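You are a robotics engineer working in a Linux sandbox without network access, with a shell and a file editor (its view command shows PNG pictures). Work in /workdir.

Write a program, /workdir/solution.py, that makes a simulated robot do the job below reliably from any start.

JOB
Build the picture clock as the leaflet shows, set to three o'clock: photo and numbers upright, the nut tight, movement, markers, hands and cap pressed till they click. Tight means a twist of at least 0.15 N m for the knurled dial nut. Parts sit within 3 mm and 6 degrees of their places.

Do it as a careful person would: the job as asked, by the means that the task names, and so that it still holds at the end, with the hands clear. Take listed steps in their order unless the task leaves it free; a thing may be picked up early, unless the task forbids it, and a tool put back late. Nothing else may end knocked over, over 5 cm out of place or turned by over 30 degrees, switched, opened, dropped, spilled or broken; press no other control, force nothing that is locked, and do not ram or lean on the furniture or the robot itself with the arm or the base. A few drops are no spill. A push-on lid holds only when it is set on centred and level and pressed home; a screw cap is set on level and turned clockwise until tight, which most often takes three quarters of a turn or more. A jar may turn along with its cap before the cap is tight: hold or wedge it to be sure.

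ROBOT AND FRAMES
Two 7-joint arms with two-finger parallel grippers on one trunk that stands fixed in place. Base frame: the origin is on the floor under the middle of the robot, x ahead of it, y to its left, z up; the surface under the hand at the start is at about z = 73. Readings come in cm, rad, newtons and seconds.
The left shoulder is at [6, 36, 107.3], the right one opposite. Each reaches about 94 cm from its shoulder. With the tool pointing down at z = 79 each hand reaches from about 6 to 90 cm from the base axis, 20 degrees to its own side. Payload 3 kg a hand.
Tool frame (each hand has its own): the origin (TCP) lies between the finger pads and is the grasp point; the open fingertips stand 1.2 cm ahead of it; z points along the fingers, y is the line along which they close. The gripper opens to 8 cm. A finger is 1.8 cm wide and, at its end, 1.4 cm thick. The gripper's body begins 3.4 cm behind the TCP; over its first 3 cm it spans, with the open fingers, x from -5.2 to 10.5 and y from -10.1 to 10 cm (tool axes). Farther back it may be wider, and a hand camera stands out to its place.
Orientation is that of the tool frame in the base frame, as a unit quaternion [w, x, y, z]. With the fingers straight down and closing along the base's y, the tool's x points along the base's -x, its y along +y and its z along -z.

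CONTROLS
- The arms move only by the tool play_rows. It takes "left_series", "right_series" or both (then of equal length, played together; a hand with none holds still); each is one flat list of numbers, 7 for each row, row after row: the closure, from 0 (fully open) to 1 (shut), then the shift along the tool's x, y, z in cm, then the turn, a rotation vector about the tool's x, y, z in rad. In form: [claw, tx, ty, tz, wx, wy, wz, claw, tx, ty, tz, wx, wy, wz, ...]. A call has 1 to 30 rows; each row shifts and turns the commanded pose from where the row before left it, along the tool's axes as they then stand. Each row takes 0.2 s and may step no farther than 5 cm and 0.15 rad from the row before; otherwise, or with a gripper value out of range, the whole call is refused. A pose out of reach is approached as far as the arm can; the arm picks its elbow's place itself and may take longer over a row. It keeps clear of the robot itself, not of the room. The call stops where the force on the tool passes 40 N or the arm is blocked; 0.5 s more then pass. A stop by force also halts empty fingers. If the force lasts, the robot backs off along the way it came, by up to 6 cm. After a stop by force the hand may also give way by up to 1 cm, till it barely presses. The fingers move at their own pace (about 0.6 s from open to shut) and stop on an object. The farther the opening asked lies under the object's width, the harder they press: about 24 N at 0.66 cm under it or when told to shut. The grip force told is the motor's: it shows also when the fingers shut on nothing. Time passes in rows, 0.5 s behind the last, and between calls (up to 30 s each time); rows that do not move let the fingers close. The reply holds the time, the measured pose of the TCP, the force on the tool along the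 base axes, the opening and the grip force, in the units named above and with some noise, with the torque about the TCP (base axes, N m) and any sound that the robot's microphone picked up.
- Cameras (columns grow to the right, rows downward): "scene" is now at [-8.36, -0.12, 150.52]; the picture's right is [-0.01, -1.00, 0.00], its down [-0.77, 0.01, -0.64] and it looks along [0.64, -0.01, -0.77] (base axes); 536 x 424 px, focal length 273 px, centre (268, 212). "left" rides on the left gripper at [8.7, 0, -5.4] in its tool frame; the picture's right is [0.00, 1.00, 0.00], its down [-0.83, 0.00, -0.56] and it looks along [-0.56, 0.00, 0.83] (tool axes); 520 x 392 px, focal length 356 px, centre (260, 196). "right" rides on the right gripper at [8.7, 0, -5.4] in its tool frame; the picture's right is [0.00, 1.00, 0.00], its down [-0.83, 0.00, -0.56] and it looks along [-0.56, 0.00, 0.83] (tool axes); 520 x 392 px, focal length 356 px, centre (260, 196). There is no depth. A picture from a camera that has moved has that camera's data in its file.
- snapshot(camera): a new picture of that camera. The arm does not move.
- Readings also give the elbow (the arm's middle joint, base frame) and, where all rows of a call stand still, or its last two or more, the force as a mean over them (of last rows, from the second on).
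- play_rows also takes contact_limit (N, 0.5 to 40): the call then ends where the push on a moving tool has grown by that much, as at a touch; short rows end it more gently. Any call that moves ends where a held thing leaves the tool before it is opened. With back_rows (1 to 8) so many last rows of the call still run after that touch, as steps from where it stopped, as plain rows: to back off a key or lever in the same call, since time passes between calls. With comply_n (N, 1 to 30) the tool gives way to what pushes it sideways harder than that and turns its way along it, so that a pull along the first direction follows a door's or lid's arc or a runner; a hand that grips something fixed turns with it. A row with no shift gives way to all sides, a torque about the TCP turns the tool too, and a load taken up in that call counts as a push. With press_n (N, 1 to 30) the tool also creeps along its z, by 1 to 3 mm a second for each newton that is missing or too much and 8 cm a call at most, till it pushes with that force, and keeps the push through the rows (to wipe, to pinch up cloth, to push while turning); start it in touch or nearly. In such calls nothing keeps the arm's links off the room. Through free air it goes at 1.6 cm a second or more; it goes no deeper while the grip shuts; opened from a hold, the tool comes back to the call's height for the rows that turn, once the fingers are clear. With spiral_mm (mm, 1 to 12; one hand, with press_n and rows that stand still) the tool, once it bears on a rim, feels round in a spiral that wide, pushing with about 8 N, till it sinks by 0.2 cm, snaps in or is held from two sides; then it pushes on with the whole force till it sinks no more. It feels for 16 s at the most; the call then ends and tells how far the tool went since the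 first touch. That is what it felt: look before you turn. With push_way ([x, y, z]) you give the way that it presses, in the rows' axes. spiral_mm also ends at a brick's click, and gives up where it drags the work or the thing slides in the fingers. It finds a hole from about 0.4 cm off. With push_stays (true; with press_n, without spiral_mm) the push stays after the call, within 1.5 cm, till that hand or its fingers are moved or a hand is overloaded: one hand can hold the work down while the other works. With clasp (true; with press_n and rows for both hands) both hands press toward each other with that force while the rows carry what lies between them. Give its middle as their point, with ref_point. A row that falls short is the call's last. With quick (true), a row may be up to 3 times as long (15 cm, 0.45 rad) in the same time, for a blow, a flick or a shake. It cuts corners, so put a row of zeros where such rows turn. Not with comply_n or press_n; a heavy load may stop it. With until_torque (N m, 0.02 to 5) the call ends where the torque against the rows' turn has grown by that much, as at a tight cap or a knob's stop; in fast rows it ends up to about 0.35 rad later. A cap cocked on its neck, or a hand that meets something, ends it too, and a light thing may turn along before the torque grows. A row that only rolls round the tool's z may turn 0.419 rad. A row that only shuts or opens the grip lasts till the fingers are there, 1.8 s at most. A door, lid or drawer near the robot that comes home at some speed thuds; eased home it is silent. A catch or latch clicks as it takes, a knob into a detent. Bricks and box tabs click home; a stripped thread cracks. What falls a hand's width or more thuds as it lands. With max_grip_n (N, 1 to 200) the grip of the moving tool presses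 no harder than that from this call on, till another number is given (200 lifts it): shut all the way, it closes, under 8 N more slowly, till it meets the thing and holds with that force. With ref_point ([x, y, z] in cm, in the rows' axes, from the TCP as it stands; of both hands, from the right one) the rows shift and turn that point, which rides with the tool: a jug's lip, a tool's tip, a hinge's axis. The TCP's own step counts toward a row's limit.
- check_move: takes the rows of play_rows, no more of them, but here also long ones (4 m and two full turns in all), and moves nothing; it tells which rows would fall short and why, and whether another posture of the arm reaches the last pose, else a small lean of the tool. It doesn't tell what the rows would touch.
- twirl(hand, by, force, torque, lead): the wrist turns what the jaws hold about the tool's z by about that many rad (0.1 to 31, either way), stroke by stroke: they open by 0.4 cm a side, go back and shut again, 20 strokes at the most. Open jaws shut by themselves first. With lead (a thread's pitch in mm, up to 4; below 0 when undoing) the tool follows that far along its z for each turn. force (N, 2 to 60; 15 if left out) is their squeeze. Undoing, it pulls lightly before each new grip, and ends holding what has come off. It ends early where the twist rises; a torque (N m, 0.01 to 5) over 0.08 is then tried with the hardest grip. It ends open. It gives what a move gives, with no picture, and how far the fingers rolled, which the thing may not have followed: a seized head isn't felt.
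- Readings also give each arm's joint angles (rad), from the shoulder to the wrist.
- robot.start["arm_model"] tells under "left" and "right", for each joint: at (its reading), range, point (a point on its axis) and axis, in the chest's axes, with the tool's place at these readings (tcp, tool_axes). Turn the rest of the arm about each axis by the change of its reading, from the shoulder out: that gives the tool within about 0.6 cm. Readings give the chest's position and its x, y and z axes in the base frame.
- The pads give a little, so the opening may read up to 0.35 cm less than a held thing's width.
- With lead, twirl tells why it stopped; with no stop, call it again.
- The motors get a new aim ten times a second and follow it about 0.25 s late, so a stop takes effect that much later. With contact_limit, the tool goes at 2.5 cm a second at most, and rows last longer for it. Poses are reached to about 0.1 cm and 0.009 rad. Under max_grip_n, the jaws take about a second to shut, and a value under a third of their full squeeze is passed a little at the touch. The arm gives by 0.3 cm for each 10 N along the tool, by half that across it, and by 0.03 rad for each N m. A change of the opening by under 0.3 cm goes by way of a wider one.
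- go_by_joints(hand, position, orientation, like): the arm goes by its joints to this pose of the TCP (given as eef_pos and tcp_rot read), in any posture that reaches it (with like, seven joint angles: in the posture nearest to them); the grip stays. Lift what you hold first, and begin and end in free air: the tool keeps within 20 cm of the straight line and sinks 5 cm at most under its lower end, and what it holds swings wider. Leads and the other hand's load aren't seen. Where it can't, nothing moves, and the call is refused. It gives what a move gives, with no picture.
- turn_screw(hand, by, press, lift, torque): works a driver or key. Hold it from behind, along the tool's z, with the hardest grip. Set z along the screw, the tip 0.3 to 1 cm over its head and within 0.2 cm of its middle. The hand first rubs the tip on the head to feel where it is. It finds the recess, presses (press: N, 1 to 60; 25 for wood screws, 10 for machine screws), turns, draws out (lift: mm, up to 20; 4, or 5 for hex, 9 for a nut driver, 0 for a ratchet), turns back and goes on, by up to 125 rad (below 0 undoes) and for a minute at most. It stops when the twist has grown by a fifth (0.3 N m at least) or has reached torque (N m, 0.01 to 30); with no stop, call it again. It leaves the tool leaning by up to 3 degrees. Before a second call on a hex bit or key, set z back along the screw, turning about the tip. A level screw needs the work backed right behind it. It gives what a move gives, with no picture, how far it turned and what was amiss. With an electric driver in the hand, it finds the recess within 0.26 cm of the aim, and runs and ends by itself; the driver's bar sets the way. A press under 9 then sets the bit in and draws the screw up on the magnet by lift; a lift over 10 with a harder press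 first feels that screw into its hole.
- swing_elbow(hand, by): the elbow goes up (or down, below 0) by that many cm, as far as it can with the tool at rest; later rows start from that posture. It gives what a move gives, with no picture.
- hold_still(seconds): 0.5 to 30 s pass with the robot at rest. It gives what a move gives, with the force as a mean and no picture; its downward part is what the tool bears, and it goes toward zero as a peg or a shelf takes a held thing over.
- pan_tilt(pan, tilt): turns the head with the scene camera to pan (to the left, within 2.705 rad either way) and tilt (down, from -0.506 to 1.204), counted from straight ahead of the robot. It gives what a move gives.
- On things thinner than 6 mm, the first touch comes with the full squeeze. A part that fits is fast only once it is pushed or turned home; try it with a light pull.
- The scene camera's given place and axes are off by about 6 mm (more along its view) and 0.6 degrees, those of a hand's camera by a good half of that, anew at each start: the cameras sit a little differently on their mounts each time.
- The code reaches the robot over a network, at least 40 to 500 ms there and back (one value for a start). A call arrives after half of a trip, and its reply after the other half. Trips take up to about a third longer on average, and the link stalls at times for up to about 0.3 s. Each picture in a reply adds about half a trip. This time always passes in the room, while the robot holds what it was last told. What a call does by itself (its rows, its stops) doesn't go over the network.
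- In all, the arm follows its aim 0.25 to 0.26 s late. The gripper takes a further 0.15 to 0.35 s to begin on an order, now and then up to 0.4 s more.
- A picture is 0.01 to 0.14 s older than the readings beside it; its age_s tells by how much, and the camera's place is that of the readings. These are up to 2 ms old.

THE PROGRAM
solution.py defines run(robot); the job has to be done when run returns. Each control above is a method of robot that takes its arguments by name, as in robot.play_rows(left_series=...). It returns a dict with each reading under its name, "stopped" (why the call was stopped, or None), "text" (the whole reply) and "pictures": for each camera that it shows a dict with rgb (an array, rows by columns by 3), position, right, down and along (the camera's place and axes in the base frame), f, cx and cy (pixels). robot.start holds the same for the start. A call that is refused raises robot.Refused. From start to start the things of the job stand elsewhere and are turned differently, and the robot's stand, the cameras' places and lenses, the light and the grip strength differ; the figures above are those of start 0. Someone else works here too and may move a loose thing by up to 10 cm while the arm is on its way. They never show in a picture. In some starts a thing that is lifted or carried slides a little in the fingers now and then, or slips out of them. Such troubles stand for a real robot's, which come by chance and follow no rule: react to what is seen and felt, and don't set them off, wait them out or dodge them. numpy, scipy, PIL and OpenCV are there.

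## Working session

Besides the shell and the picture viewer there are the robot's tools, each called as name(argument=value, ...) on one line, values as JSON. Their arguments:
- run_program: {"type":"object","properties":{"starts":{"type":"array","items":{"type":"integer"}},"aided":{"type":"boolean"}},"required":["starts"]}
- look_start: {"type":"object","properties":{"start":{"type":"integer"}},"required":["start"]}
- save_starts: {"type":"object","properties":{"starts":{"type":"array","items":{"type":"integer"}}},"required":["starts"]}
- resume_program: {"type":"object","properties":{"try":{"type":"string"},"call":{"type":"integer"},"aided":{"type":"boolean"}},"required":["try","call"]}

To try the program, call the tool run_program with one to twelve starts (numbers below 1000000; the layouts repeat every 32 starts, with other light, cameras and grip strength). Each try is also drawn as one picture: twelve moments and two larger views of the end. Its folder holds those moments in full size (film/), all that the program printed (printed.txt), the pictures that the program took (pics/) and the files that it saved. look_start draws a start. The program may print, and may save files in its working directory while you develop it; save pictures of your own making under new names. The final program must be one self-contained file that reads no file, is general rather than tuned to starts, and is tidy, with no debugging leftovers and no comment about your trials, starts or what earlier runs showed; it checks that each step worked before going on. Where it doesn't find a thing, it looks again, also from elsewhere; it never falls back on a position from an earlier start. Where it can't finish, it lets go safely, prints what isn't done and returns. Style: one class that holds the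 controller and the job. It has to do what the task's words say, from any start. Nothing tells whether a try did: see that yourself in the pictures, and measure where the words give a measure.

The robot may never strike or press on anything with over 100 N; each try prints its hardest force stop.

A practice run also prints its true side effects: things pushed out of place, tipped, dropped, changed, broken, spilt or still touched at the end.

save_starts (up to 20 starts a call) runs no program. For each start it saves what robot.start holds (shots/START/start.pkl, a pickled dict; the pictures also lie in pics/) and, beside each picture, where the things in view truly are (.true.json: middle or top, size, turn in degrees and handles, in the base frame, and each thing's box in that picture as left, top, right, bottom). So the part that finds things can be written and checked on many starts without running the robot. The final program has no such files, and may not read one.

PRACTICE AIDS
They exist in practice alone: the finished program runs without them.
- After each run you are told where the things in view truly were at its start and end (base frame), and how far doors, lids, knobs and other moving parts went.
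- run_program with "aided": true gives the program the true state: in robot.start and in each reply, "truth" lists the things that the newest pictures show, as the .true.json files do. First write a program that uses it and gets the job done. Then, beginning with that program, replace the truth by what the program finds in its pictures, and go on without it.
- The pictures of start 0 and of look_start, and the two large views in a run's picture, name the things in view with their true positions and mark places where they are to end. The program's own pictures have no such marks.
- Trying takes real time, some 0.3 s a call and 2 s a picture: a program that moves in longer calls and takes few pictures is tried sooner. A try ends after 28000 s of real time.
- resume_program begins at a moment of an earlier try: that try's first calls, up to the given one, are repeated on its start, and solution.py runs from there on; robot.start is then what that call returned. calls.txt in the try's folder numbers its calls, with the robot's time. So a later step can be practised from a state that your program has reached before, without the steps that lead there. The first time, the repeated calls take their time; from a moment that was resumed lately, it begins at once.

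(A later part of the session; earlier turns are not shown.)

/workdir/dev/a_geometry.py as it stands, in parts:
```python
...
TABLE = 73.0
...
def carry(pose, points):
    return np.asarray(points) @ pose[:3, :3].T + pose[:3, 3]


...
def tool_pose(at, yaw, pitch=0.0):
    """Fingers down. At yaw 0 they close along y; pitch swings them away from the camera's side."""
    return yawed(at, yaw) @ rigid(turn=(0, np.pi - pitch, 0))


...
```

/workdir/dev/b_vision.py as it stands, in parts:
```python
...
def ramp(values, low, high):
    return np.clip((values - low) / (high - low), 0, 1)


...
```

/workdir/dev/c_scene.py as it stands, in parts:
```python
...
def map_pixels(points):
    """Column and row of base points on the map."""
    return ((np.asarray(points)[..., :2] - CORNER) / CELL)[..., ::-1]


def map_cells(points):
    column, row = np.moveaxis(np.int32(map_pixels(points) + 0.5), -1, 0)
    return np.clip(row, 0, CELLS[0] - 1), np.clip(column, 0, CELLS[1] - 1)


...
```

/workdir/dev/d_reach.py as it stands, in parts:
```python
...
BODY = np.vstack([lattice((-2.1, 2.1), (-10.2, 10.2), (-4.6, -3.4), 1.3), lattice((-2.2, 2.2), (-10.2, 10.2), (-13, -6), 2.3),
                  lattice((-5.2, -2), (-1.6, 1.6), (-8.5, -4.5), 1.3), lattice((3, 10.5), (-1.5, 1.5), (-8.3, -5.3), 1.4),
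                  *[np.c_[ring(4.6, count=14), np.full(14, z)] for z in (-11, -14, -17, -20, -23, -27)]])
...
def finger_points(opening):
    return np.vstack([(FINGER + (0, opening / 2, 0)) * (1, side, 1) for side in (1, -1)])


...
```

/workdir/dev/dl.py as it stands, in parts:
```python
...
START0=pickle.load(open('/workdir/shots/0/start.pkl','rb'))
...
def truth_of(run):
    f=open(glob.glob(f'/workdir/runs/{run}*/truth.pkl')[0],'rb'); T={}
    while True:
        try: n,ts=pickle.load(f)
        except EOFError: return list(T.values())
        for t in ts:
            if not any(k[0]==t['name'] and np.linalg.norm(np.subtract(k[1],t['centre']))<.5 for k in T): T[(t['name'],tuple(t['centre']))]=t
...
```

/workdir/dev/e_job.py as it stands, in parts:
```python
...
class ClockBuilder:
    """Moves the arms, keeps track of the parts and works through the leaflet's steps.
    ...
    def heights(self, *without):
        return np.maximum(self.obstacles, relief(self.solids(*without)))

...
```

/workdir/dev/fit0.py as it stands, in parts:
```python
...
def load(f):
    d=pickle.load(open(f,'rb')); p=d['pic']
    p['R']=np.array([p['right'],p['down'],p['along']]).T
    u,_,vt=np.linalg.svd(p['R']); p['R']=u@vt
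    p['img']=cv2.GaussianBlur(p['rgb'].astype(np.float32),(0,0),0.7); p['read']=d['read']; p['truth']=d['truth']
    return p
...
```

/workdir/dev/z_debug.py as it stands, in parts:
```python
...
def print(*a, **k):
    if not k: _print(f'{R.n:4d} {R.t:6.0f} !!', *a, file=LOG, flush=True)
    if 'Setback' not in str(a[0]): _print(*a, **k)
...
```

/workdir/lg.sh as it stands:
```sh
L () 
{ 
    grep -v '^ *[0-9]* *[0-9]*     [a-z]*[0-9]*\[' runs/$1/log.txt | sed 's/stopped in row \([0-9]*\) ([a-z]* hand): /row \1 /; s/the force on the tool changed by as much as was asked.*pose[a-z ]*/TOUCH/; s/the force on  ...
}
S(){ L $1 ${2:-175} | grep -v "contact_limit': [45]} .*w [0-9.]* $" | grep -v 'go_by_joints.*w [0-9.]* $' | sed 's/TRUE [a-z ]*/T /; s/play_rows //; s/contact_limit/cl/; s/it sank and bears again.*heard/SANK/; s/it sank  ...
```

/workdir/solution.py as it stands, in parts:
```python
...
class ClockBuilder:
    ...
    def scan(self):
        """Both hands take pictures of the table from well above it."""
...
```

```bash
cd /workdir; for s in 300 301 302 303 304 305 306 307 308 309; do echo $s; grep "verify" runs/040_start$s/log.txt | tail -3 | cut -c1-100; done
```

```text
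300
 701   1205   verify hour hand d[-0.01  0.   -0.01] r[-0.04 -0.    0.86] 0.62 
 701   1205   verify minute hand d[-0.02  0.   -0.  ] r[-0.16  0.14 -1.13] 0.67 
 701   1205   verify cap d[ 0.01  0.   -0.03] r[0.   0.05 0.  ] 0.65 
301
 650   1283   verify hour hand d[0.01 0.   0.01] r[0.09 0.07 0.96] 0.6 
 650   1283   verify minute hand d[ 0.02 -0.    0.03] r[-0.02  0.45  0.84] 0.61 
 650   1283   verify cap d[ 0.01 -0.    0.02] r[ 0.03 -0.03 -0.  ] 0.68 
302
 926   1867   verify hour hand d[0.   0.02 0.07] r[ 0.18  0.   -0.44] 0.66 
 926   1867   verify minute hand d[0.02 0.01 0.02] r[-0.1   0.34  0.97] 0.63 
 926   1867   verify cap d[ 0.    0.01 -0.  ] r[ 0.01  0.06 -0.  ] 0.6 
303
 684   1253   verify hour hand d[ 0.01 -0.01 -0.01] r[0.03 0.12 0.19] 0.61 
 684   1253   verify minute hand d[ 0.01 -0.01  0.07] r[-0.03  0.28  0.35] 0.64 
 684   1253   verify cap d[ 0.   -0.01  0.02] r[ 0.05 -0.03  0.  ] 0.66 
304
 632   1110   verify hour hand d[0.01 0.   0.03] r[-0.13 -0.   -0.11] 0.69 
 632   1110   verify minute hand d[-0.  0. -0.] r[-0.01  0.21  0.43] 0.57 
 632   1110   verify cap d[0.02 0.01 0.  ] r[-0.05  0.02  0.  ] 0.66 
305
 681   1336   verify hour hand d[0.   0.01 0.  ] r[-0.02  0.05 -0.92] 0.66 
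 681   1336   verify minute hand d[-0.01  0.02 -0.01] r[-0.05  0.04 -0.35] 0.65 
 681   1336   verify cap d[ 0.   -0.    0.01] r[-0.03 -0.03  0.  ] 0.58 
306
 744   1243   verify hour hand d[ 0.01 -0.    0.02] r[ 0.07 -0.03 -0.96] 0.67 
 744   1243   verify minute hand d[0.02 0.01 0.05] r[-0.09  0.46  0.02] 0.65 
 744   1243   verify cap d[0.01 0.01 0.01] r[ 0.02 -0.02 -0.  ] 0.66 
307
 639   1251   verify hour hand d[ 0.02 -0.01  0.02] r[0.01 0.12 0.71] 0.65 
 639   1251   verify minute hand d[-0.   -0.01  0.04] r[-0.09  0.04  0.61] 0.68 
 639   1251   verify cap d[0.01 0.   0.04] r[0.1  0.02 0.  ] 0.64 
308
 774   1419   verify hour hand d[ 0.01 -0.   -0.01] r[-0.03  0.05  0.13] 0.68 
 774   1419   verify minute hand d[-0.02 -0.    0.04] r[-0.09  0.13 -0.12] 0.65 
 774   1419   verify cap d[0.01 0.   0.01] r[0.01 0.   0.  ] 0.65 
309
 697   1236   verify hour hand d[ 0.    0.   -0.02] r[-0.03 -0.05 -0.16] 0.61 
 697   1236   verify minute hand d[0.01 0.   0.06] r[-0.14  0.47 -0.04] 0.6 
 697   1236   verify cap d[ 0.    0.   -0.03] r[-0.04  0.03  0.  ] 0.64 
```

View /workdir/runs/040_start300/film.png

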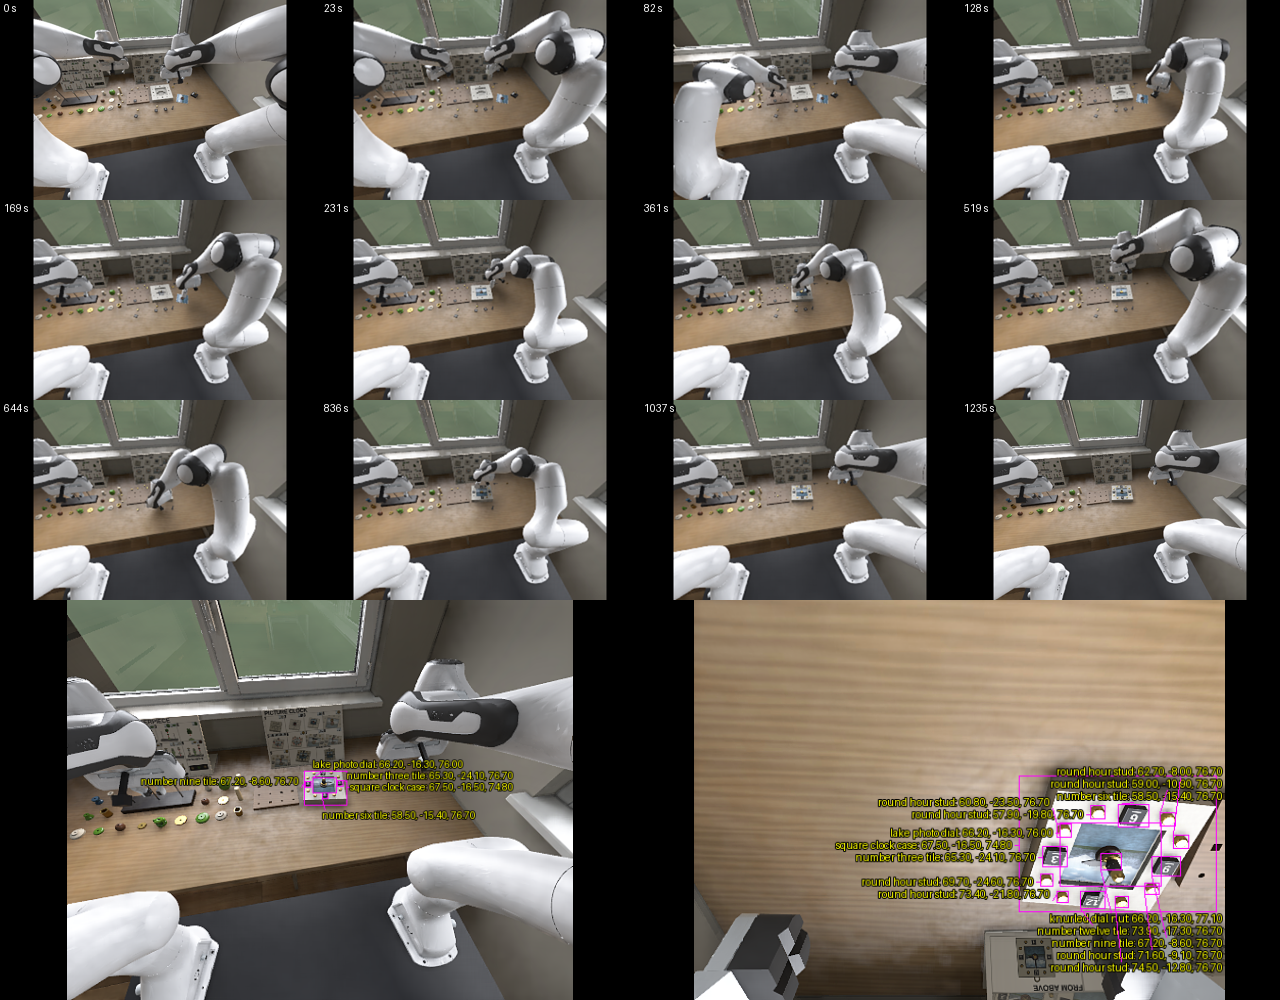

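```bash
cd /workdir; . lg.sh; L 040_start301 200 | grep -v "go_by_joints\|fits \|calib" | awk '$1>=98 && $1<=135' ; echo; grep " case \[" runs/040_start300/log.txt | awk '{h=$7; if (h!=p) printf "%s:%s,%s,%s ", $1,$4,$5,h; p=h}'; echo; echo; S 040_start300 180 | grep -v "go_by_joints\|fits \|calib" | awk '$1>=478 && $1<=545'; echo;  S 040_start308 180 | grep -v "go_by_joints\|fits \|calib" | awk '$1>=685 && $1<=750'
```

```text
  99    185   case [67.94 -17.93 73.00 h-90.1 l0.0] d[-0.07 -0.02  0.  ] r agr 0.89
  99    185   verify movement d[0.01 0.01 0.14] r[ 0.1  -0.16 -0.26] 0.65 
  99    185 STEP photo real 441 cpu 82
 100    185   choose photo0[62.94 -40.52 73.00 h-84.0 l0.0] m0.82 right    final cost 0.4 open 4.6 [62.94 -40.52 74.77 y21 p-0] -> [67.94 -17.93 77.07 y15 p-0]
 103    195     play_rows {'contact_limit': 5} pos [62.95, -40.41, 77.34] F [0.0, 0.2, -0.7] w 4.52 
 104    195   inspect True photo0[62.94 -40.49 73.00 h-84.1 l0.0] m0.88 d[-0.01  0.03  0.  ] r[ 0.    0.   -0.06] 
 108    204     play_rows {'contact_limit': 4} pos [62.92, -40.51, 75.04] F [0.4, -0.4, 0.7] w 4.52 
 112    209     play_rows {} pos [62.91, -40.51, 74.72] F [0.1, 0.6, -0.6] w 3.27 row 1 FORCE40
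 113    211   picked w True 3.24 bend [0.45] [-0.017, 0.586, -0.056, 2.112, 0.063, 0.45, -0.489]
 115    214   hold d[ 0.22 -0.04 -0.04] r[0.33 0.53 0.38] agr 0.25->0.38 mid [ 67.87 -18.03  84.55] [67.87 -18.03 83.85 h-90.3 l0.6] 
 115    214   case [67.93 -17.94 73.00 h-90.2 l0.0] d[-0.01 -0.01  0.  ] r agr 0.48
 119    221   hold d[-0.16  0.09  0.76] r[ 0.18 -0.97 -2.48] agr 0.28->0.58 mid [ 67.97 -17.82  80.37] [67.98 -17.82 79.67 h-87.8 l1.0] 
 119    221   case [67.92 -17.92 73.00 h-90.1 l0.0] d[-0.01  0.02  0.  ] r agr 0.52
 123    231     play_rows {'contact_limit': 3} pos [67.99, -17.99, 79.81] F [0.1, -1.3, 0.0] w 3.24 row 15 TOUCH
 124    251     play_rows {'spiral_mm': 2.5, 'press_n': 10} pos [68.27, -17.75, 77.55] F [-3.2, 5.0, 5.7] w 3.24 
 124    251   home True [-0.22 0.28 2.12 h0.3 l0.1] seat [0.00 0.00 2.30 h0.0 l0.0]
 127    254   case [68.25 -17.65 73.00 h-89.1 l0.0] d[0.33 0.27 0.  ] r[0. agr 0.81
 127    254   verify photo d[ 0.04 -0.01  0.05] r[-0.17 -0.22 -0.03] 0.83 
 127    254 STEP nut real 533 cpu 92
 128    254   choose nut[53.10 -31.92 73.00 h0.3 l0.0] m0.76 right    final cost 0.1 open 3.8 [53.10 -31.92 74.40 y75 p-0] -> [68.25 -17.65 78.10 y1 p-0]
 131    264     play_rows {'contact_limit': 5} pos [53.15, -31.92, 77.1] F [-0.3, 0.7, 0.2] w 3.82 
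 132    264   inspect True nut[53.06 -31.93 73.00 h0.3 l0.0] m0.88 d[-0.04 -0.01  0.  ] r[0. 0. 0.] 
 135    270     play_rows {'contact_limit': 4} pos [53.03, -31.9, 74.56] F [0.9, 0.0, -0.1] w 3.82 

71:[67.04,-15.69,h-90.3 101:[66.96,-15.73,h-90.2 127:[66.73,-15.95,h-95.6 155:[66.77,-15.98,h-95.5 166:[66.69,-16.12,h-96.0 201:[66.49,-16.10,h-96.1 261:[66.52,-16.11,h-95.9 274:[66.49,-16.10,h-96.0 278:[66.50,-16.08,h-95.9 285:[66.49,-16.08,h-96.0 313:[66.44,-16.14,h-96.3 340:[66.38,-16.10,h-96.5 367:[66.30,-16.20,h-96.6 386:[66.31,-16.18,h-96.5 394:[66.33,-16.24,h-96.7 440:[66.34,-16.22,h-96.6 456:[66.31,-16.22,h-96.5 460:[66.28,-16.22,h-96.9 467:[66.26,-16.32,h-98.0 475:[66.29,-16.38,h-97.3 552:[66.33,-16.33,h-97.4 582:[66.37,-16.28,h-97.2 599:[66.24,-16.32,h-97.3 610:[66.20,-16.31,h-97.1 636:[66.22,-16.24,h-97.0 652:[66.21,-16.32,h-97.1 656:[66.24,-16.30,h-97.0 680:[66.17,-16.34,h-97.1 

 479    877   choose stud[71.14 23.23 h1.3 l0.0] m0.46 left    final cost 2.3 open 2.8 [71.65 23.54 75.28 y31 p-0] -> [58.90 -11.49 78.08 y-112 p-0]
 483    883   inspect True stud[71.17 23.27 h1.3 l0.0] m0.78 d[0.03 0.04 0.  ] r[0. 0. 0.] 
 487    888     {'cl': 4} pos [71.75, 23.55, 77.29] F [0.6, 0.7, -0.1] w 2.78 row 5 TOUCH
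 488    888 !! Setback: the fingers did not get the part
 488    888 FREE
 489    890 STEP stud 6 real 1140 cpu 112
 489    890   search [71.17 23.27 74.25]
 495    899     new ['stud[71.12 23.25 h0.2 l0.0] m0.61'] gone []
 496    899   choose stud[71.12 23.25 h0.2 l0.0] m0.61 left    final cost 3.1 open 2.8 [71.12 23.25 75.56 y-60 p29] -> [59.12 -10.93 78.36 y-127 p29]
 500    909   inspect True stud[71.09 23.23 h0.2 l0.0] m0.71 d[-0.03 -0.02  0.  ] r[0. 0. 0.] 
 504    914     {'cl': 4} pos [71.09, 23.21, 78.08] F [0.1, -0.9, 0.5] w 2.8 row 2 TOUCH
 505    914 !! Setback: the fingers did not get the part
 505    914 FREE
 506    916 STEP stud 6 real 1166 cpu 116
 506    916   search [71.09 23.23 74.25]
 512    922     new ['stud[71.13 23.23 h1.3 l0.0] m0.47'] gone []
 513    922   choose stud[71.13 23.23 h1.3 l0.0] m0.47 left    final cost 3.2 open 2.8 [71.13 23.23 75.43 y-149 p-11] -> [59.12 -10.93 78.23 y-67 p-11]
 517    934   inspect True stud[71.06 23.23 h1.3 l0.0] m0.37 d[-0.07 -0.01  0.  ] r[0. 0. 0.] 
 526    946   picked w True 1.48 bend [0.9] [-0.208, 0.901, 0.45, 1.564, -0.295, 0.922, -2.286]
 527    949     {} pos [61.5, -4.13, 84.32] F [-0.8, -1.1, -0.4] w 0.0 row 16 the held thing left the tool; the commanded pose is now the measured one
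 527    949 !! Setback: the part slipped out of the fingers
 527    949 FREE
 528    950 STEP stud 6 real 1200 cpu 122
 528    950   search [61.5  -4.13 84.32]
 534    957     new ['stud[65.83 7.30 74.60 h0.4 l0.0] m0.43'] gone []
 535    957   choose stud[77.25 13.31 h1.6 l0.0] m0.46 left    final cost 0.5 open 2.8 [77.25 13.31 75.28 y2 p-0] -> [59.12 -10.93 78.08 y-97 p-0]
 539    970   inspect True stud[77.30 13.36 h1.6 l0.0] m0.70 d[0.05 0.04 0.  ] r[0. 0. 0.] 

 685   1248     {'cl': 3} pos [68.33, -13.09, 79.95] F [0.4, 0.6, -3.7] w 1.71 row 10 TOUCH: snap
 685   1248   home True [-0.05 -0.06 5.44 h0.2 l0.3] seat [0.00 0.00 5.50 h0.0 l0.0]
 688   1251   case [68.36 -13.12 h-91.7 l0.0] d[-0.04 -0.01  0.  ] r agr 0.93
 688   1251   verify minute hand d[ 0.    0.01 -0.04] r[0.2  0.06 0.42] 0.7 
 688   1251 STEP cap real 1518 cpu 145
 689   1251   choose cap[70.63 -58.21 h-1.0 l0.0] m0.66 right    final cost 0.0 open 2.8 [70.63 -58.21 74.38 y14 p-0] -> [68.36 -13.12 80.68 y43 p-0]
 693   1263   inspect True cap[70.63 -58.20 h-1.0 l0.0] m0.84 d[-0.    0.01  0.  ] r[0. 0. 0.] 
 700   1273   picked w True 1.5 bend [0.68] [-0.105, 0.864, -0.255, 1.616, 0.3, 0.702, -0.749]
 702   1278   hold d[-0.05 -0.02 -0.01] r[-0.01 -0.06 -0.05] agr 0.58->0.78 mid [ 68.04 -13.21  84.19] [68.04 -13.21 83.64 h28.5 l0.3] 
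 702   1278   case [68.36 -13.11 h-91.7 l0.0] d[-0.    0.01  0.  ] r agr 0.90
 706   1282   hold d[ 0.05 -0.03 -0.02] r[ 0.   -0.05 -0.54] agr 0.70->0.77 mid [ 68.34 -13.12  81.22] [68.34 -13.12 80.67 h29.1 l0.4] 
 706   1282   case [68.37 -13.11 h-91.7 l0.0] d[ 0.01 -0.    0.  ] r agr 0.87
 710   1287     {'cl': 3} pos [68.44, -13.08, 80.97] F [-0.3, -0.6, 0.9] w 1.5 row 5 TOUCH
 711   1304     {'spiral_mm': 2.5, 'press_n': 12} pos [68.61, -12.7, 80.56] F [-6.0, -0.9, 4.6] w 1.5 
 711   1304   home False [-0.37 0.24 6.34 h120.6 l0.6] seat [0.00 0.00 6.30 h0.0 l0.0]
 713   1305   hold d[ 0.02  0.01 -0.02] r[0.01 0.07 0.17] agr 0.77->0.80 mid [ 68.72 -12.83  80.97] [68.71 -12.84 80.42 h28.2 l0.7] 
 713   1305   case [68.58 -12.79 h-91.4 l0.0] d[0.2  0.32 0.  ] r[0. agr 0.91
 717   1310     {'cl': 3} pos [68.52, -12.66, 80.96] F [0.3, -0.1, -0.5] w 1.5 row 5 TOUCH
 718   1328     {'spiral_mm': 2.5, 'press_n': 12} pos [68.59, -12.19, 80.52] F [-7.7, 0.6, 8.6] w 1.5 
 718   1328   home False [-0.55 -0.00 6.32 h120.3 l0.5] seat [0.00 0.00 6.30 h0.0 l0.0]
 720   1328   hold d[ 0.01 -0.01  0.01] r[ 0.01 -0.02 -0.01] agr 0.75->0.80 mid [ 68.77 -12.39  80.91] [68.76 -12.39 80.36 h28.4 l0.5] 
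 720   1328   case [68.52 -12.28 h-91.3 l0.0] d[-0.05  0.51  0.  ] r agr 0.92
 724   1334     {'cl': 3} pos [68.51, -12.2, 80.64] F [0.2, 0.3, 0.3] w 1.5 row 7 TOUCH
 725   1337     {'cl': 12} pos [68.56, -12.22, 80.61] F [-2.9, 1.2, 9.6] w 1.5 
 726   1354     {'spiral_mm': 2.5, 'press_n': 12} pos [68.85, -12.27, 80.53] F [-1.6, 6.3, 6.1] w 1.5 
 726   1354   home False [0.04 0.34 6.33 h121.3 l0.3] seat [0.00 0.00 6.30 h0.0 l0.0]
 727   1354 !! Setback: the part would not go into its seat
 727   1354 FREE
 728   1356   lay [44.00 0.00 73.12 h28.9 l0.0]
 730   1360   hold d[-0.05 -0.01 -0.  ] r[-0.01 -0.07 -0.01] agr 0.60->0.80 mid [43.96  0.01 76.49] [43.96 0.01 75.94 h28.8 l0.1] 
 734   1366     {'cl': 2} pos [43.93, 0.11, 74.23] F [0.1, -0.7, 0.5] w 1.5 row 9 TOUCH
 737   1370 STEP cap real 1732 cpu 151
 738   1370   choose cap[43.99 0.07 h28.8 l0.0] m0.84 right    final cost 0.0 open 2.8 [43.99 0.07 74.38 y44 p-0] -> [68.52 -12.28 80.68 y-1 p-0]
 742   1378   inspect True cap[43.93 0.04 h28.8 l0.0] m0.80 d[-0.06 -0.04  0.  ] r[0. 0. 0.] 
```

```bash
cd /workdir; . lg.sh; for r in runs/03[67]* runs/040*; do r=${r#runs/}; echo -n "${r/_start/ } "; L $r 200 | awk '/STEP cap/{f=1} f' | grep "contact_limit': 3}\|contact_limit': 12\|spiral" | sed "s/.*play_rows {'\(.\)[a-z_]*': \([0-9.]*\).*pos \[[^,]*, [^,]*, \([0-9.]*\)\] F \[[^,]*, [^,]*, \([-0-9.]*\)\] w [0-9.]* \(.*\)/\1\2 z\3 F\4 \5/; s/row [0-9]* //; s/it sank.*heard/SANK/; s/TOUCH/T/" | cut -c1-40 | tr '\n' '|'; echo; done; S 040_start300 180 | grep -v "go_by_joints\|calib" | awk '$1>=110 && $1<=127'
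```

```text
036 144 
036 146 c3 z81.03 F0.1 T|s2.5 z80.68 F0.8 it sank and bears again|
036 148 c3 z80.83 F0.6 T|c12 z80.74 F0.5 T: snap|
036 149 c3 z81.33 F1.0 T|s2.5 z80.82 F0.0 it sank and bears again|
036 151 c3 z80.79 F-0.2 T|c12 z80.68 F-2.6 T: snap|
036 153 c3 z81.05 F0.0 T|s2.5 z80.54 F0.7 it sank and bears again|
036 154 c3 z81.27 F0.4 T|s2.5 z80.75 F-0.3 it sank and bears agai|
036 155 c3 z81.05 F-0.1 T|s2.5 z80.65 F0.8 it sank and bears again|
036 161 c3 z81.43 F0.0 T|s2.5 z81.01 F0.7 it sank and bears again|
036 169 c3 z81.07 F0.6 T|s2.5 z80.69 F0.9 it sank and bears again|
037 162 c3 z81.18 F-1.0 T|s2.5 z80.77 F1.5 it sank and bears again|
037 163 
037 164 c3 z81.12 F0.5 T|s2.5 z80.67 F1.2 it sank and bears again|
037 166 
037 167 c3 z81.03 F1.1 T|s2.5 z80.65 F1.0 it sank and bears again|
037 168 c3 z81.14 F-2.0 T|c12 z80.93 F5.3 |s2.5 z80.82 F1.3 it sank and bears again|
037 171 c3 z81.25 F0.4 T|s2.5 z80.85 F0.7 it sank and bears again|
037 176 c3 z81.04 F0.1 T|s2.5 z80.66 F0.2 it sank and bears again|
037 178 c3 z81.13 F0.6 T|s2.5 z80.76 F0.2 it sank and bears again|
037 193 c3 z81.45 F-0.5 T|s2.5 z81.04 F2.2 it sank and bears again|
040 300 c3 z81.04 F-0.2 T|s2.5 z80.64 F0.4 it sank and bears again|
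040 301 c3 z81.04 F-0.4 T|c12 z80.79 F7.4 |s2.5 z80.68 F0.8 it sank and bears again|
040 302 c3 z81.16 F-0.3 T|s2.5 z80.61 F1.0 it sank and bears again|
040 303 c3 z80.9 F-0.8 T|c12 z80.76 F-0.3 T: snap|
040 304 c3 z80.97 F0.6 T|s2.5 z80.53 F0.3 it sank and bears again|
040 305 c3 z81.01 F-0.7 T|s2.5 z80.6 F0.5 SANK|
040 306 c3 z81.04 F0.2 T|c12 z80.82 F6.6 |s2.5 z80.66 F1.4 it sank and bears again|
040 307 c3 z81.07 F-0.1 T|s2.5 z80.69 F0.1 it sank and bears again|
040 308 c3 z80.97 F0.9 T|s2.5 z80.56 F4.6 |c3 z80.96 F-0.5 T|s2.5 z80.52 F8.6 |c3 z80.64 F0.3 T|c12 z80.61 F9.6 |s2.5 z80.53 F6.1 |c3 z81.29 F-0.2 T|s2.5 z80.81 F0.2 it sank and bears again|
040 309 c3 z80.93 F-0.4 T|c12 z80.81 F0.5 T: snap|
 113    184   picked w True 3.35 bend [0.34] [-0.079, 0.485, 0.077, 2.321, -0.103, 0.342, -1.093]
 115    188   fits 0.42 d[ 0.05 -0.01  0.05] r[0.13 1.17 0.83] 0.36 d[ 0.06 -0.    0.09] r[-0.16  2.58  0.11] 0.17 0.69
 115    188   hold d[0.   0.01 0.04] r[-0.1  -0.1   4.32] agr 0.32->0.72 mid [ 66.98 -15.7   84.37] [66.98 -15.70 83.67 h-94.6 l0.3] 
 115    188   case [66.93 -15.72 h-90.2 l0.0] d[-0.02  0.01  0.  ] r agr 0.39
 119    192   fits 0.62 d[-0.07 -0.03  0.08] r[0.44 0.31 0.2 ] 0.56 d[-0.08 -0.03  0.09] r[0.56 0.24 0.17] 0.36 0.54
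 119    192   hold d[-0.07 -0.03  0.08] r[0.44 0.31 0.2 ] agr 0.66->0.62 mid [ 67.1  -15.78  81.17] [67.10 -15.79 80.47 h-90.6 l0.8] 
 119    192   case [66.93 -15.74 h-90.2 l0.0] d[-0.   -0.01  0.  ] r agr 0.53
 123    199     {'cl': 3} pos [66.85, -15.7, 79.3] F [1.6, -0.3, -1.4] w 3.32 row 14 TOUCH
 124    218     {'spiral_mm': 2.5, 'press_n': 10} pos [66.67, -15.97, 77.01] F [4.8, -2.9, 8.0] w 3.28 
 124    218   home True [0.25 -0.15 2.14 h-0.6 l0.3] seat [0.00 0.00 2.30 h0.0 l0.0]
 127    222   case [66.73 -15.95 h-95.6 l0.0] d[-0.2  -0.21  0.  ] r agr 0.89
 127    222   verify photo d[ 0.01 -0.01  0.04] r[-0.02 -0.26  0.17] 0.84 
 127    222 STEP nut real 460 cpu 70
```

```bash
cd /workdir; . lg.sh; for r in runs/03[67]* runs/040*; do r=${r#runs/}; echo -n "${r/_start/ } "; L $r 200 | awk '/STEP photo/{f=1} /STEP nut/{f=0} f' | grep "contact_limit': 3}\|contact_limit': 10\|spiral\|home\| case \[" | tail -5 | sed "s/.* \([0-9]*\) *play_rows {'\(.\)[a-z_]*': \([0-9.]*\).*pos \[[^,]*, [^,]*, \([0-9.]*\)\] F \[[^,]*, [^,]*, \([-0-9.]*\)\] w [0-9.]* \(.*\)/\2\3 z\4 F\5 \6/; s/row [0-9]* //; s/it sank.*/SANK/; s/TOUCH/T/; s/.*case \[\([-0-9.]* [-0-9.]*\) 73.00 \(h[-0-9.]*\).*/C \1 \2/; s/.*home \(.*\) seat.*/\1/" | cut -c1-40 | tr '\n' '|'; echo; done
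```

```text
036 144 C 58.95 -23.28 h-91.3|c3 z79.73 F-1.6 T|s2.5 z77.11 F0.7 SANK|True [0.07 0.21 2.26 h-0.0 l0.1]|C 58.89 -23.31 h-91.3|
036 146 C 64.69 -21.20 h-85.6|c3 z79.24 F0.1 T|s2.5 z76.99 F4.3 |True [-0.04 0.20 2.18 h-0.1 l0.2]|C 64.69 -21.14 h-84.5|
036 148 C 68.02 -12.91 h-90.0|c3 z79.25 F0.3 T|s2.5 z77.06 F6.2 |True [0.27 0.30 2.20 h1.1 l0.6]|C 68.28 -13.05 h-88.0|
036 149 C 73.31 -14.49 h-92.1|C 73.31 -14.48 h-91.6|c3 z77.1 F0.5 T|True [0.02 0.05 2.32 h-0.0 l0.2]|C 73.30 -14.50 h-91.7|
036 151 C 62.86 -13.15 h-90.3|c3 z79.2 F-0.7 T|s2.5 z77.04 F0.2 SANK|True [-0.00 -0.02 2.28 h0.0 l0.2]|C 62.85 -13.13 h-90.3|
036 153 C 68.75 -17.28 h-89.9|c3 z79.24 F-0.5 T|s2.5 z77.03 F-0.4 SANK|True [-0.08 -0.12 2.28 h0.2 l0.8]|C 68.76 -17.29 h-89.9|
036 154 C 68.63 -19.33 h-87.2|C 68.62 -19.29 h-87.2|c3 z77.09 F0.0 T|True [0.01 0.04 2.33 h-0.1 l0.2]|C 68.62 -19.30 h-87.2|
036 155 C 62.98 -3.05 h-89.8|C 62.97 -3.05 h-89.8|c3 z77.15 F0.7 T|True [-0.07 0.01 2.33 h0.1 l0.3]|C 63.00 -3.05 h-89.8|
036 161 C 69.40 -13.14 h-91.2|c3 z78.01 F-0.1 T|s2.5 z77.03 F8.2 |True [-0.27 0.16 2.22 h-0.9 l0.5]|C 69.49 -12.95 h-91.8|
036 169 C 67.94 -12.96 h-89.9|c3 z78.82 F0.6 T|s2.5 z77.11 F-0.1 SANK|True [-0.04 -0.02 2.33 h-0.2 l0.1]|C 68.00 -12.96 h-90.0|
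037 162 C 68.05 -2.99 h-90.0|c3 z79.27 F0.1 T|s2.5 z77.03 F1.4 SANK|True [0.05 0.01 2.28 h0.1 l0.7]|C 68.08 -3.02 h-90.1|
037 163 C 69.04 -17.09 h-90.7|c3 z79.01 F-0.4 T|s2.5 z77.26 F4.8 |True [0.40 0.18 2.29 h-0.7 l0.3]|C 69.25 -17.46 h-89.2|
037 164 C 63.29 -2.76 h-89.2|c3 z79.24 F-0.6 T|s2.5 z77.05 F0.8 SANK|True [0.05 -0.06 2.37 h0.1 l0.0]|C 63.30 -2.77 h-89.2|
037 166 C 65.16 -13.48 h-91.2|c3 z79.34 F0.2 T|s2.5 z77.11 F1.3 SANK|True [0.06 0.19 2.08 h-0.2 l1.7]|C 65.05 -13.47 h-91.1|
037 167 C 69.07 -15.69 h-92.3|c3 z78.17 F-1.3 T|s2.5 z77.04 F7.8 |True [0.27 -0.09 2.27 h0.8 l0.5]|C 68.97 -16.00 h-91.5|
037 168 C 67.97 -2.92 h-90.1|c3 z79.35 F0.9 T|s2.5 z77.04 F0.0 SANK|True [-0.06 0.16 2.26 h-0.3 l0.5]|C 67.97 -2.92 h-90.1|
037 171 C 68.77 -29.90 h-180.0|c3 z79.96 F-0.8 T|s2.5 z77.73 F1.9 SANK|True [0.03 -0.08 2.16 h0.3 l0.3]|C 68.77 -29.90 h180.0|
037 176 C 58.84 -23.50 h-91.4|c3 z80.14 F-0.1 T|s2.5 z77.06 F-0.3 SANK|True [-0.16 0.14 2.13 h0.0 l0.9]|C 58.75 -23.40 h-91.4|
037 178 C 64.79 -21.24 h-85.5|c3 z79.17 F0.7 T|s2.5 z77.02 F1.8 SANK|True [0.01 -0.01 2.24 h-0.0 l0.3]|C 64.79 -21.25 h-85.5|
037 193 C 69.40 -13.01 h-91.3|c3 z77.92 F0.0 T|s2.5 z77.03 F9.2 |True [0.18 -0.15 2.23 h0.2 l0.4]|C 69.25 -13.20 h-91.5|
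040 300 C 66.93 -15.74 h-90.2|c3 z79.3 F-1.4 T|s2.5 z77.01 F8.0 |True [0.25 -0.15 2.14 h-0.6 l0.3]|C 66.73 -15.95 h-95.6|
040 301 C 67.92 -17.92 h-90.1|c3 z79.81 F0.0 T|s2.5 z77.55 F5.7 |True [-0.22 0.28 2.12 h0.3 l0.1]|C 68.25 -17.65 h-89.1|
040 302 C 63.10 -10.02 h-90.3|c3 z79.15 F-0.5 T|s2.5 z77.03 F9.6 |True [0.20 -0.15 2.28 h0.1 l0.2]|C 63.01 -10.28 h-89.0|
040 303 C 68.87 -22.00 h-89.4|c3 z79.02 F-1.1 T|s2.5 z77.06 F1.1 SANK|True [-0.04 0.02 2.28 h-0.6 l0.4]|C 68.87 -22.02 h-89.4|
040 304 C 58.83 -23.37 h-91.3|C 58.86 -23.36 h-91.3|c3 z77.34 F-0.7 T|True [0.03 -0.04 2.37 h-0.0 l0.2]|C 58.83 -23.37 h-91.3|
040 305 C 63.72 -2.22 h-90.5|c3 z79.26 F0.4 T|s2.5 z77.03 F0.9 SANK|True [-0.11 -0.04 2.18 h-0.1 l0.1]|C 63.72 -2.21 h-90.5|
040 306 C 64.84 -21.22 h-85.5|c3 z78.9 F0.2 T|s2.5 z77.0 F2.4 SANK|True [-0.01 -0.04 2.23 h-0.4 l0.4]|C 64.79 -21.17 h-85.4|
040 307 C 65.37 -5.78 h-90.8|c3 z79.35 F0.0 T|s2.5 z77.03 F1.7 SANK|True [-0.04 0.21 2.16 h-0.3 l0.4]|C 65.29 -5.77 h-90.9|
040 308 C 68.18 -13.12 h-90.0|c3 z80.19 F0.3 T|s2.5 z77.08 F1.2 SANK|True [-0.03 0.22 2.13 h-0.2 l0.5]|C 68.09 -13.11 h-90.0|
040 309 C 73.36 -14.59 h-91.6|c3 z80.15 F0.1 T|s2.5 z77.09 F0.6 SANK|True [0.07 -0.17 2.35 h0.2 l0.2]|C 73.36 -14.59 h-91.6|
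```

```bash
cd /workdir; grep "candle\|rack" runs/040_start300/log.txt | head -4 | cut -c1-140; cat > /tmp/q.py <<'E'
exec(open('/workdir/dev/dl.py').read())
for t in truth_of('038_start204'):
    if np.hypot(t['centre'][0]-71,t['centre'][1]-23)<22: print(t['name'],t['centre'],t.get('size'))
w,o=map(np.float32,pickle.load(open('/workdir/runs/040_start300/maps71.pkl','rb')))
st=pickle.load(open('/workdir/runs/040_start300/st/489.pkl','rb'))
b=ClockBuilder(Bag(start=START0)); vars(b).update(st); b.walls,b.obstacles=w,o
h=b.heights(); im=cv2.applyColorMap(np.uint8(255*ramp(h,0,12)),cv2.COLORMAP_JET); im=cv2.resize(im,None,fx=3,fy=3,interpolation=cv2.INTER_NEAREST)
for tool,col in ((tool_pose((71.75,23.55,77.29),np.radians(31)),(255,255,255)),(tool_pose((71.09,23.21,78.08),np.radians(-60),-np.radians(29)),(255,0,255))):
    P=carry(tool,np.vstack([BODY,finger_points(2.8)])); print((P[:,2]-TABLE-h[map_cells(P)]).min())
    for p in P[P[:,2]<83]: cv2.circle(im,tuple(np.int32(3*map_pixels(p)).tolist()),1,col,-1)
cv2.imwrite('/workdir/v/a.png',im[450:1150,1200:2000][::-1,::-1])
E
timeout 100 python /tmp/q.py; cat dev/[a-e]_*.py | grep -v '#DBG' | awk '{l=length($0); if(l>120)a++; if(l>125)b++; if(l>130)c++} END{print a,b,c,NR}'; sed -n 484,490p runs/040_start300/calls.txt | cut -c1-300
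```

```text
  71    110   case [67.04 -15.69 73.00 h-90.3 l0.0] rack [66.01 7.52 73.00 h-90.0 l0.0] cpu 53
  71    110     candle[66.05 24.52 73.00 h0.0 l0.0] m0.53
number nine tile [60.4, 10.2, 74.7] [2.6, 2.6, 1.7]
round hour stud [77.2, 13.3, 73.8] [1.6, 1.6, 1.7]
round hour stud [78.3, 7.2, 73.8] [1.6, 1.6, 1.7]
round hour stud [71.1, 23.2, 73.8] [1.6, 1.6, 1.7]
round hour stud [61.8, 21.9, 73.8] [1.6, 1.6, 1.7]
marker rack [66.0, 7.5, 73.8] [21.2, 16.4, 1.6]
candle cup [57.0, 24.5, 74.7] [3.2, 3.2, 3.4]
short candle [66.0, 24.5, 77.4] [2.2, 2.2, 8.8]
round foot [57.0, 32.5, 73.9] [5.0, 5.0, 1.8]
short candle [75.0, 24.5, 77.4] [2.2, 2.2, 8.8]
drip pan [66.0, 32.5, 73.5] [5.0, 5.0, 1.1]
ball bead [66.0, 40.5, 74.4] [3.4, 3.4, 2.9]
finial ball [75.0, 32.5, 75.5] [5.6, 5.6, 5.0]
3.0900000000000034
3.5941276932110213
64 45 25 2022
484 884.1 s play_rows
485 885.1 s play_rows
486 886.1 s play_rows
487 887.7 s play_rows
488 888.5 s play_rows
489 890.3 s play_rows
490 890.4 s check_move
```

View /workdir/v/a.png

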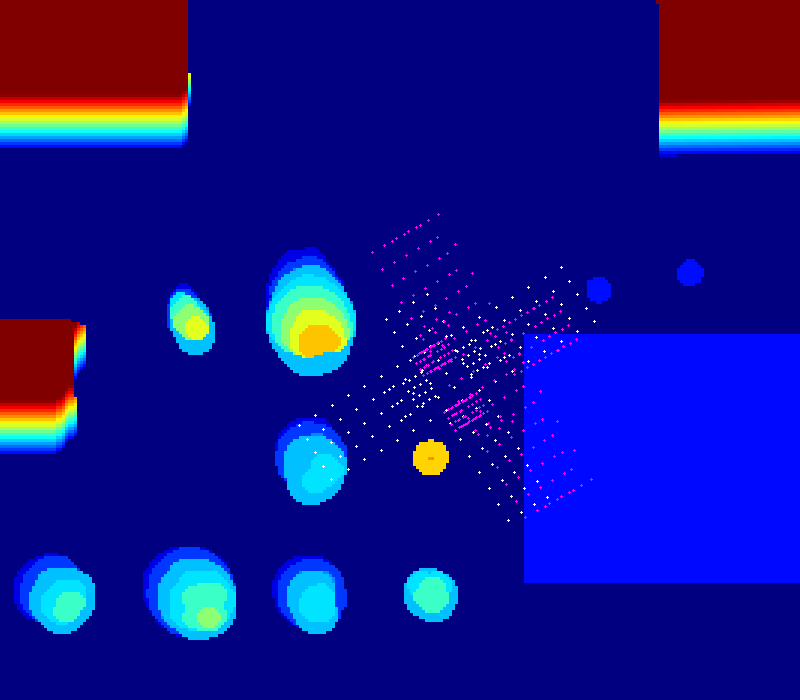

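```bash
cd /workdir; for r in runs/03[6-9]* runs/040*; do s=${r##*start}; echo -n "${r:5:3}/$s(L$((s%32))):$(awk '$1<100' $r/log.txt | grep "    candle\[" | sed 's/.* m0/./; s/\.\././' | tr '\n' ',') "; done; echo; ls runs/039_start201 runs/039_start201/pics | head -20; cat mkexp.py | head -20; ls v | head -100 | tr '\n' ' '; du -sh runs; df -h /workdir | tail -1
```

```text
036/144(L16):.54,.57, 036/146(L18):.63,.62, 036/148(L20):.55,.52, 036/149(L21):.50,.56, 036/151(L23):.63,.60, 036/153(L25):.59,.49, 036/154(L26):.66,.61, 036/155(L27):.66,.60, 036/161(L1):.66,.57, 036/169(L9):.64,.57, 037/162(L2):.61,.56, 037/163(L3):.59,.56, 037/164(L4):.67,.61, 037/166(L6):.62,.57, 037/167(L7):.59,.54, 037/168(L8):.66,.52, 037/171(L11):.60,.55, 037/176(L16):.62,.55, 037/178(L18):.66,.56, 037/193(L1):.67,.54, 038/200(L8):.63,.60, 038/201(L9):.65,.60, 038/202(L10):.61,.63, 038/203(L11):.66,.59, 038/204(L12):.59,.58, 038/205(L13):.56,.54, 038/206(L14):.54,.53, 038/207(L15):.67,.59, 038/209(L17):.67,.58, 038/210(L18):.57,.65, 039/200(L8):.64,.61, 039/201(L9):.60,.57, 039/203(L11):.66,.59, 039/205(L13):.57,.56, 039/206(L14):.55,.55, 039/209(L17):.64,.55, 039/211(L19):.69,.60, 039/212(L20):.64,.61, 039/213(L21):.61,.53, 039/214(L22):.66,.59, 040/300(L12):.53, 040/301(L13):.59,.55, 040/302(L14):.62,.53, 040/303(L15):.55,.56, 040/304(L16):.58,.53, 040/305(L17):.64,.62, 040/306(L18):.65,.54, 040/307(L19):.62,.54, 040/308(L20):.68,.53, 040/309(L21):.54,.55, 
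runs/039_start201:
calls.txt
ctx.pkl
film.png
log.txt
maps239.pkl
maps351.pkl
maps71.pkl
printed.txt
solution.py
st
truth.pkl
import sys,glob
s=''.join(open(f).read() for f in sorted(glob.glob('/workdir/dev/[a-e]_*.py')))
s=s[:s.index('def run(robot):')].replace("#DBG","")
open('/workdir/solution.py','w').write(s+"def log(*a): pass\ndp=true_near=log\n"+sys.stdin.read())
a.png b.png b32.pkl b33.pkl b35.pkl b41.pkl b42.pkl b43.pkl b49.pkl b54.pkl b56.pkl b58.pkl b59.pkl b61.pkl l020_start40.pkl l020_start46.pkl l020_start52.pkl l024_start72.pkl l024_start76.pkl l024_start88.pkl lay40.pkl lay44.pkl lay45.pkl lay46.pkl lay47.pkl lay48.pkl lay50.pkl lay51.pkl lay52.pkl lay53.pkl lay55.pkl lay57.pkl m0.png m1.png m40.pkl m41.pkl m46.pkl m47.pkl m49.pkl m52.pkl m54.pkl m56.pkl mon.txt n104.pkl n129.pkl n130.pkl n132.pkl n133.pkl n137.pkl n138.pkl n141.pkl n143.pkl n144.pkl n146.pkl n32.pkl n33.pkl n35.pkl n40.pkl n41.pkl n42.pkl n43.pkl n44.pkl n45.pkl n46.pkl n47.pkl n48.pkl n49.pkl n50.pkl n51.pkl n52.pkl n53.pkl n54.pkl n55.pkl n56.pkl n57.pkl n58.pkl n59.pkl n61.pkl n67.pkl n70.pkl n71.pkl n72.pkl n76.pkl n83.pkl n88.pkl n92.pkl n94.pkl n95.pkl new.txt o0.txt o1.txt o2.txt o_016_start32.txt o_020_start50.txt old.txt p32.pkl p33.pkl p35.pkl p41.pkl p42.pkl 926M	runs
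/dev/vda        252G  2.7G   79G   4% /ls: cannot access 'runs/039_start201/pics': No such file or directory
```

```bash
cd /workdir; python mkexp.py <<'E'
def run(robot):
    ClockBuilder(robot).scan()
E
tail -4 solution.py; ls shots | head -30 | tr '\n' ' '; ls shots/0 shots/0/pics
```

```text
def log(*a): pass
dp=true_near=log
def run(robot):
    ClockBuilder(robot).scan()
0 1 10 11 12 13 14 15 16 17 18 19 2 20 21 22 23 24 25 26 27 28 29 3 30 31 4 5 6 7 shots/0:
pics
start.pkl

shots/0/pics:
000_left.json
000_left.png
000_left.true.json
000_right.json
000_right.png
000_right.true.json
000_scene.json
000_scene.png
000_scene.true.json
```

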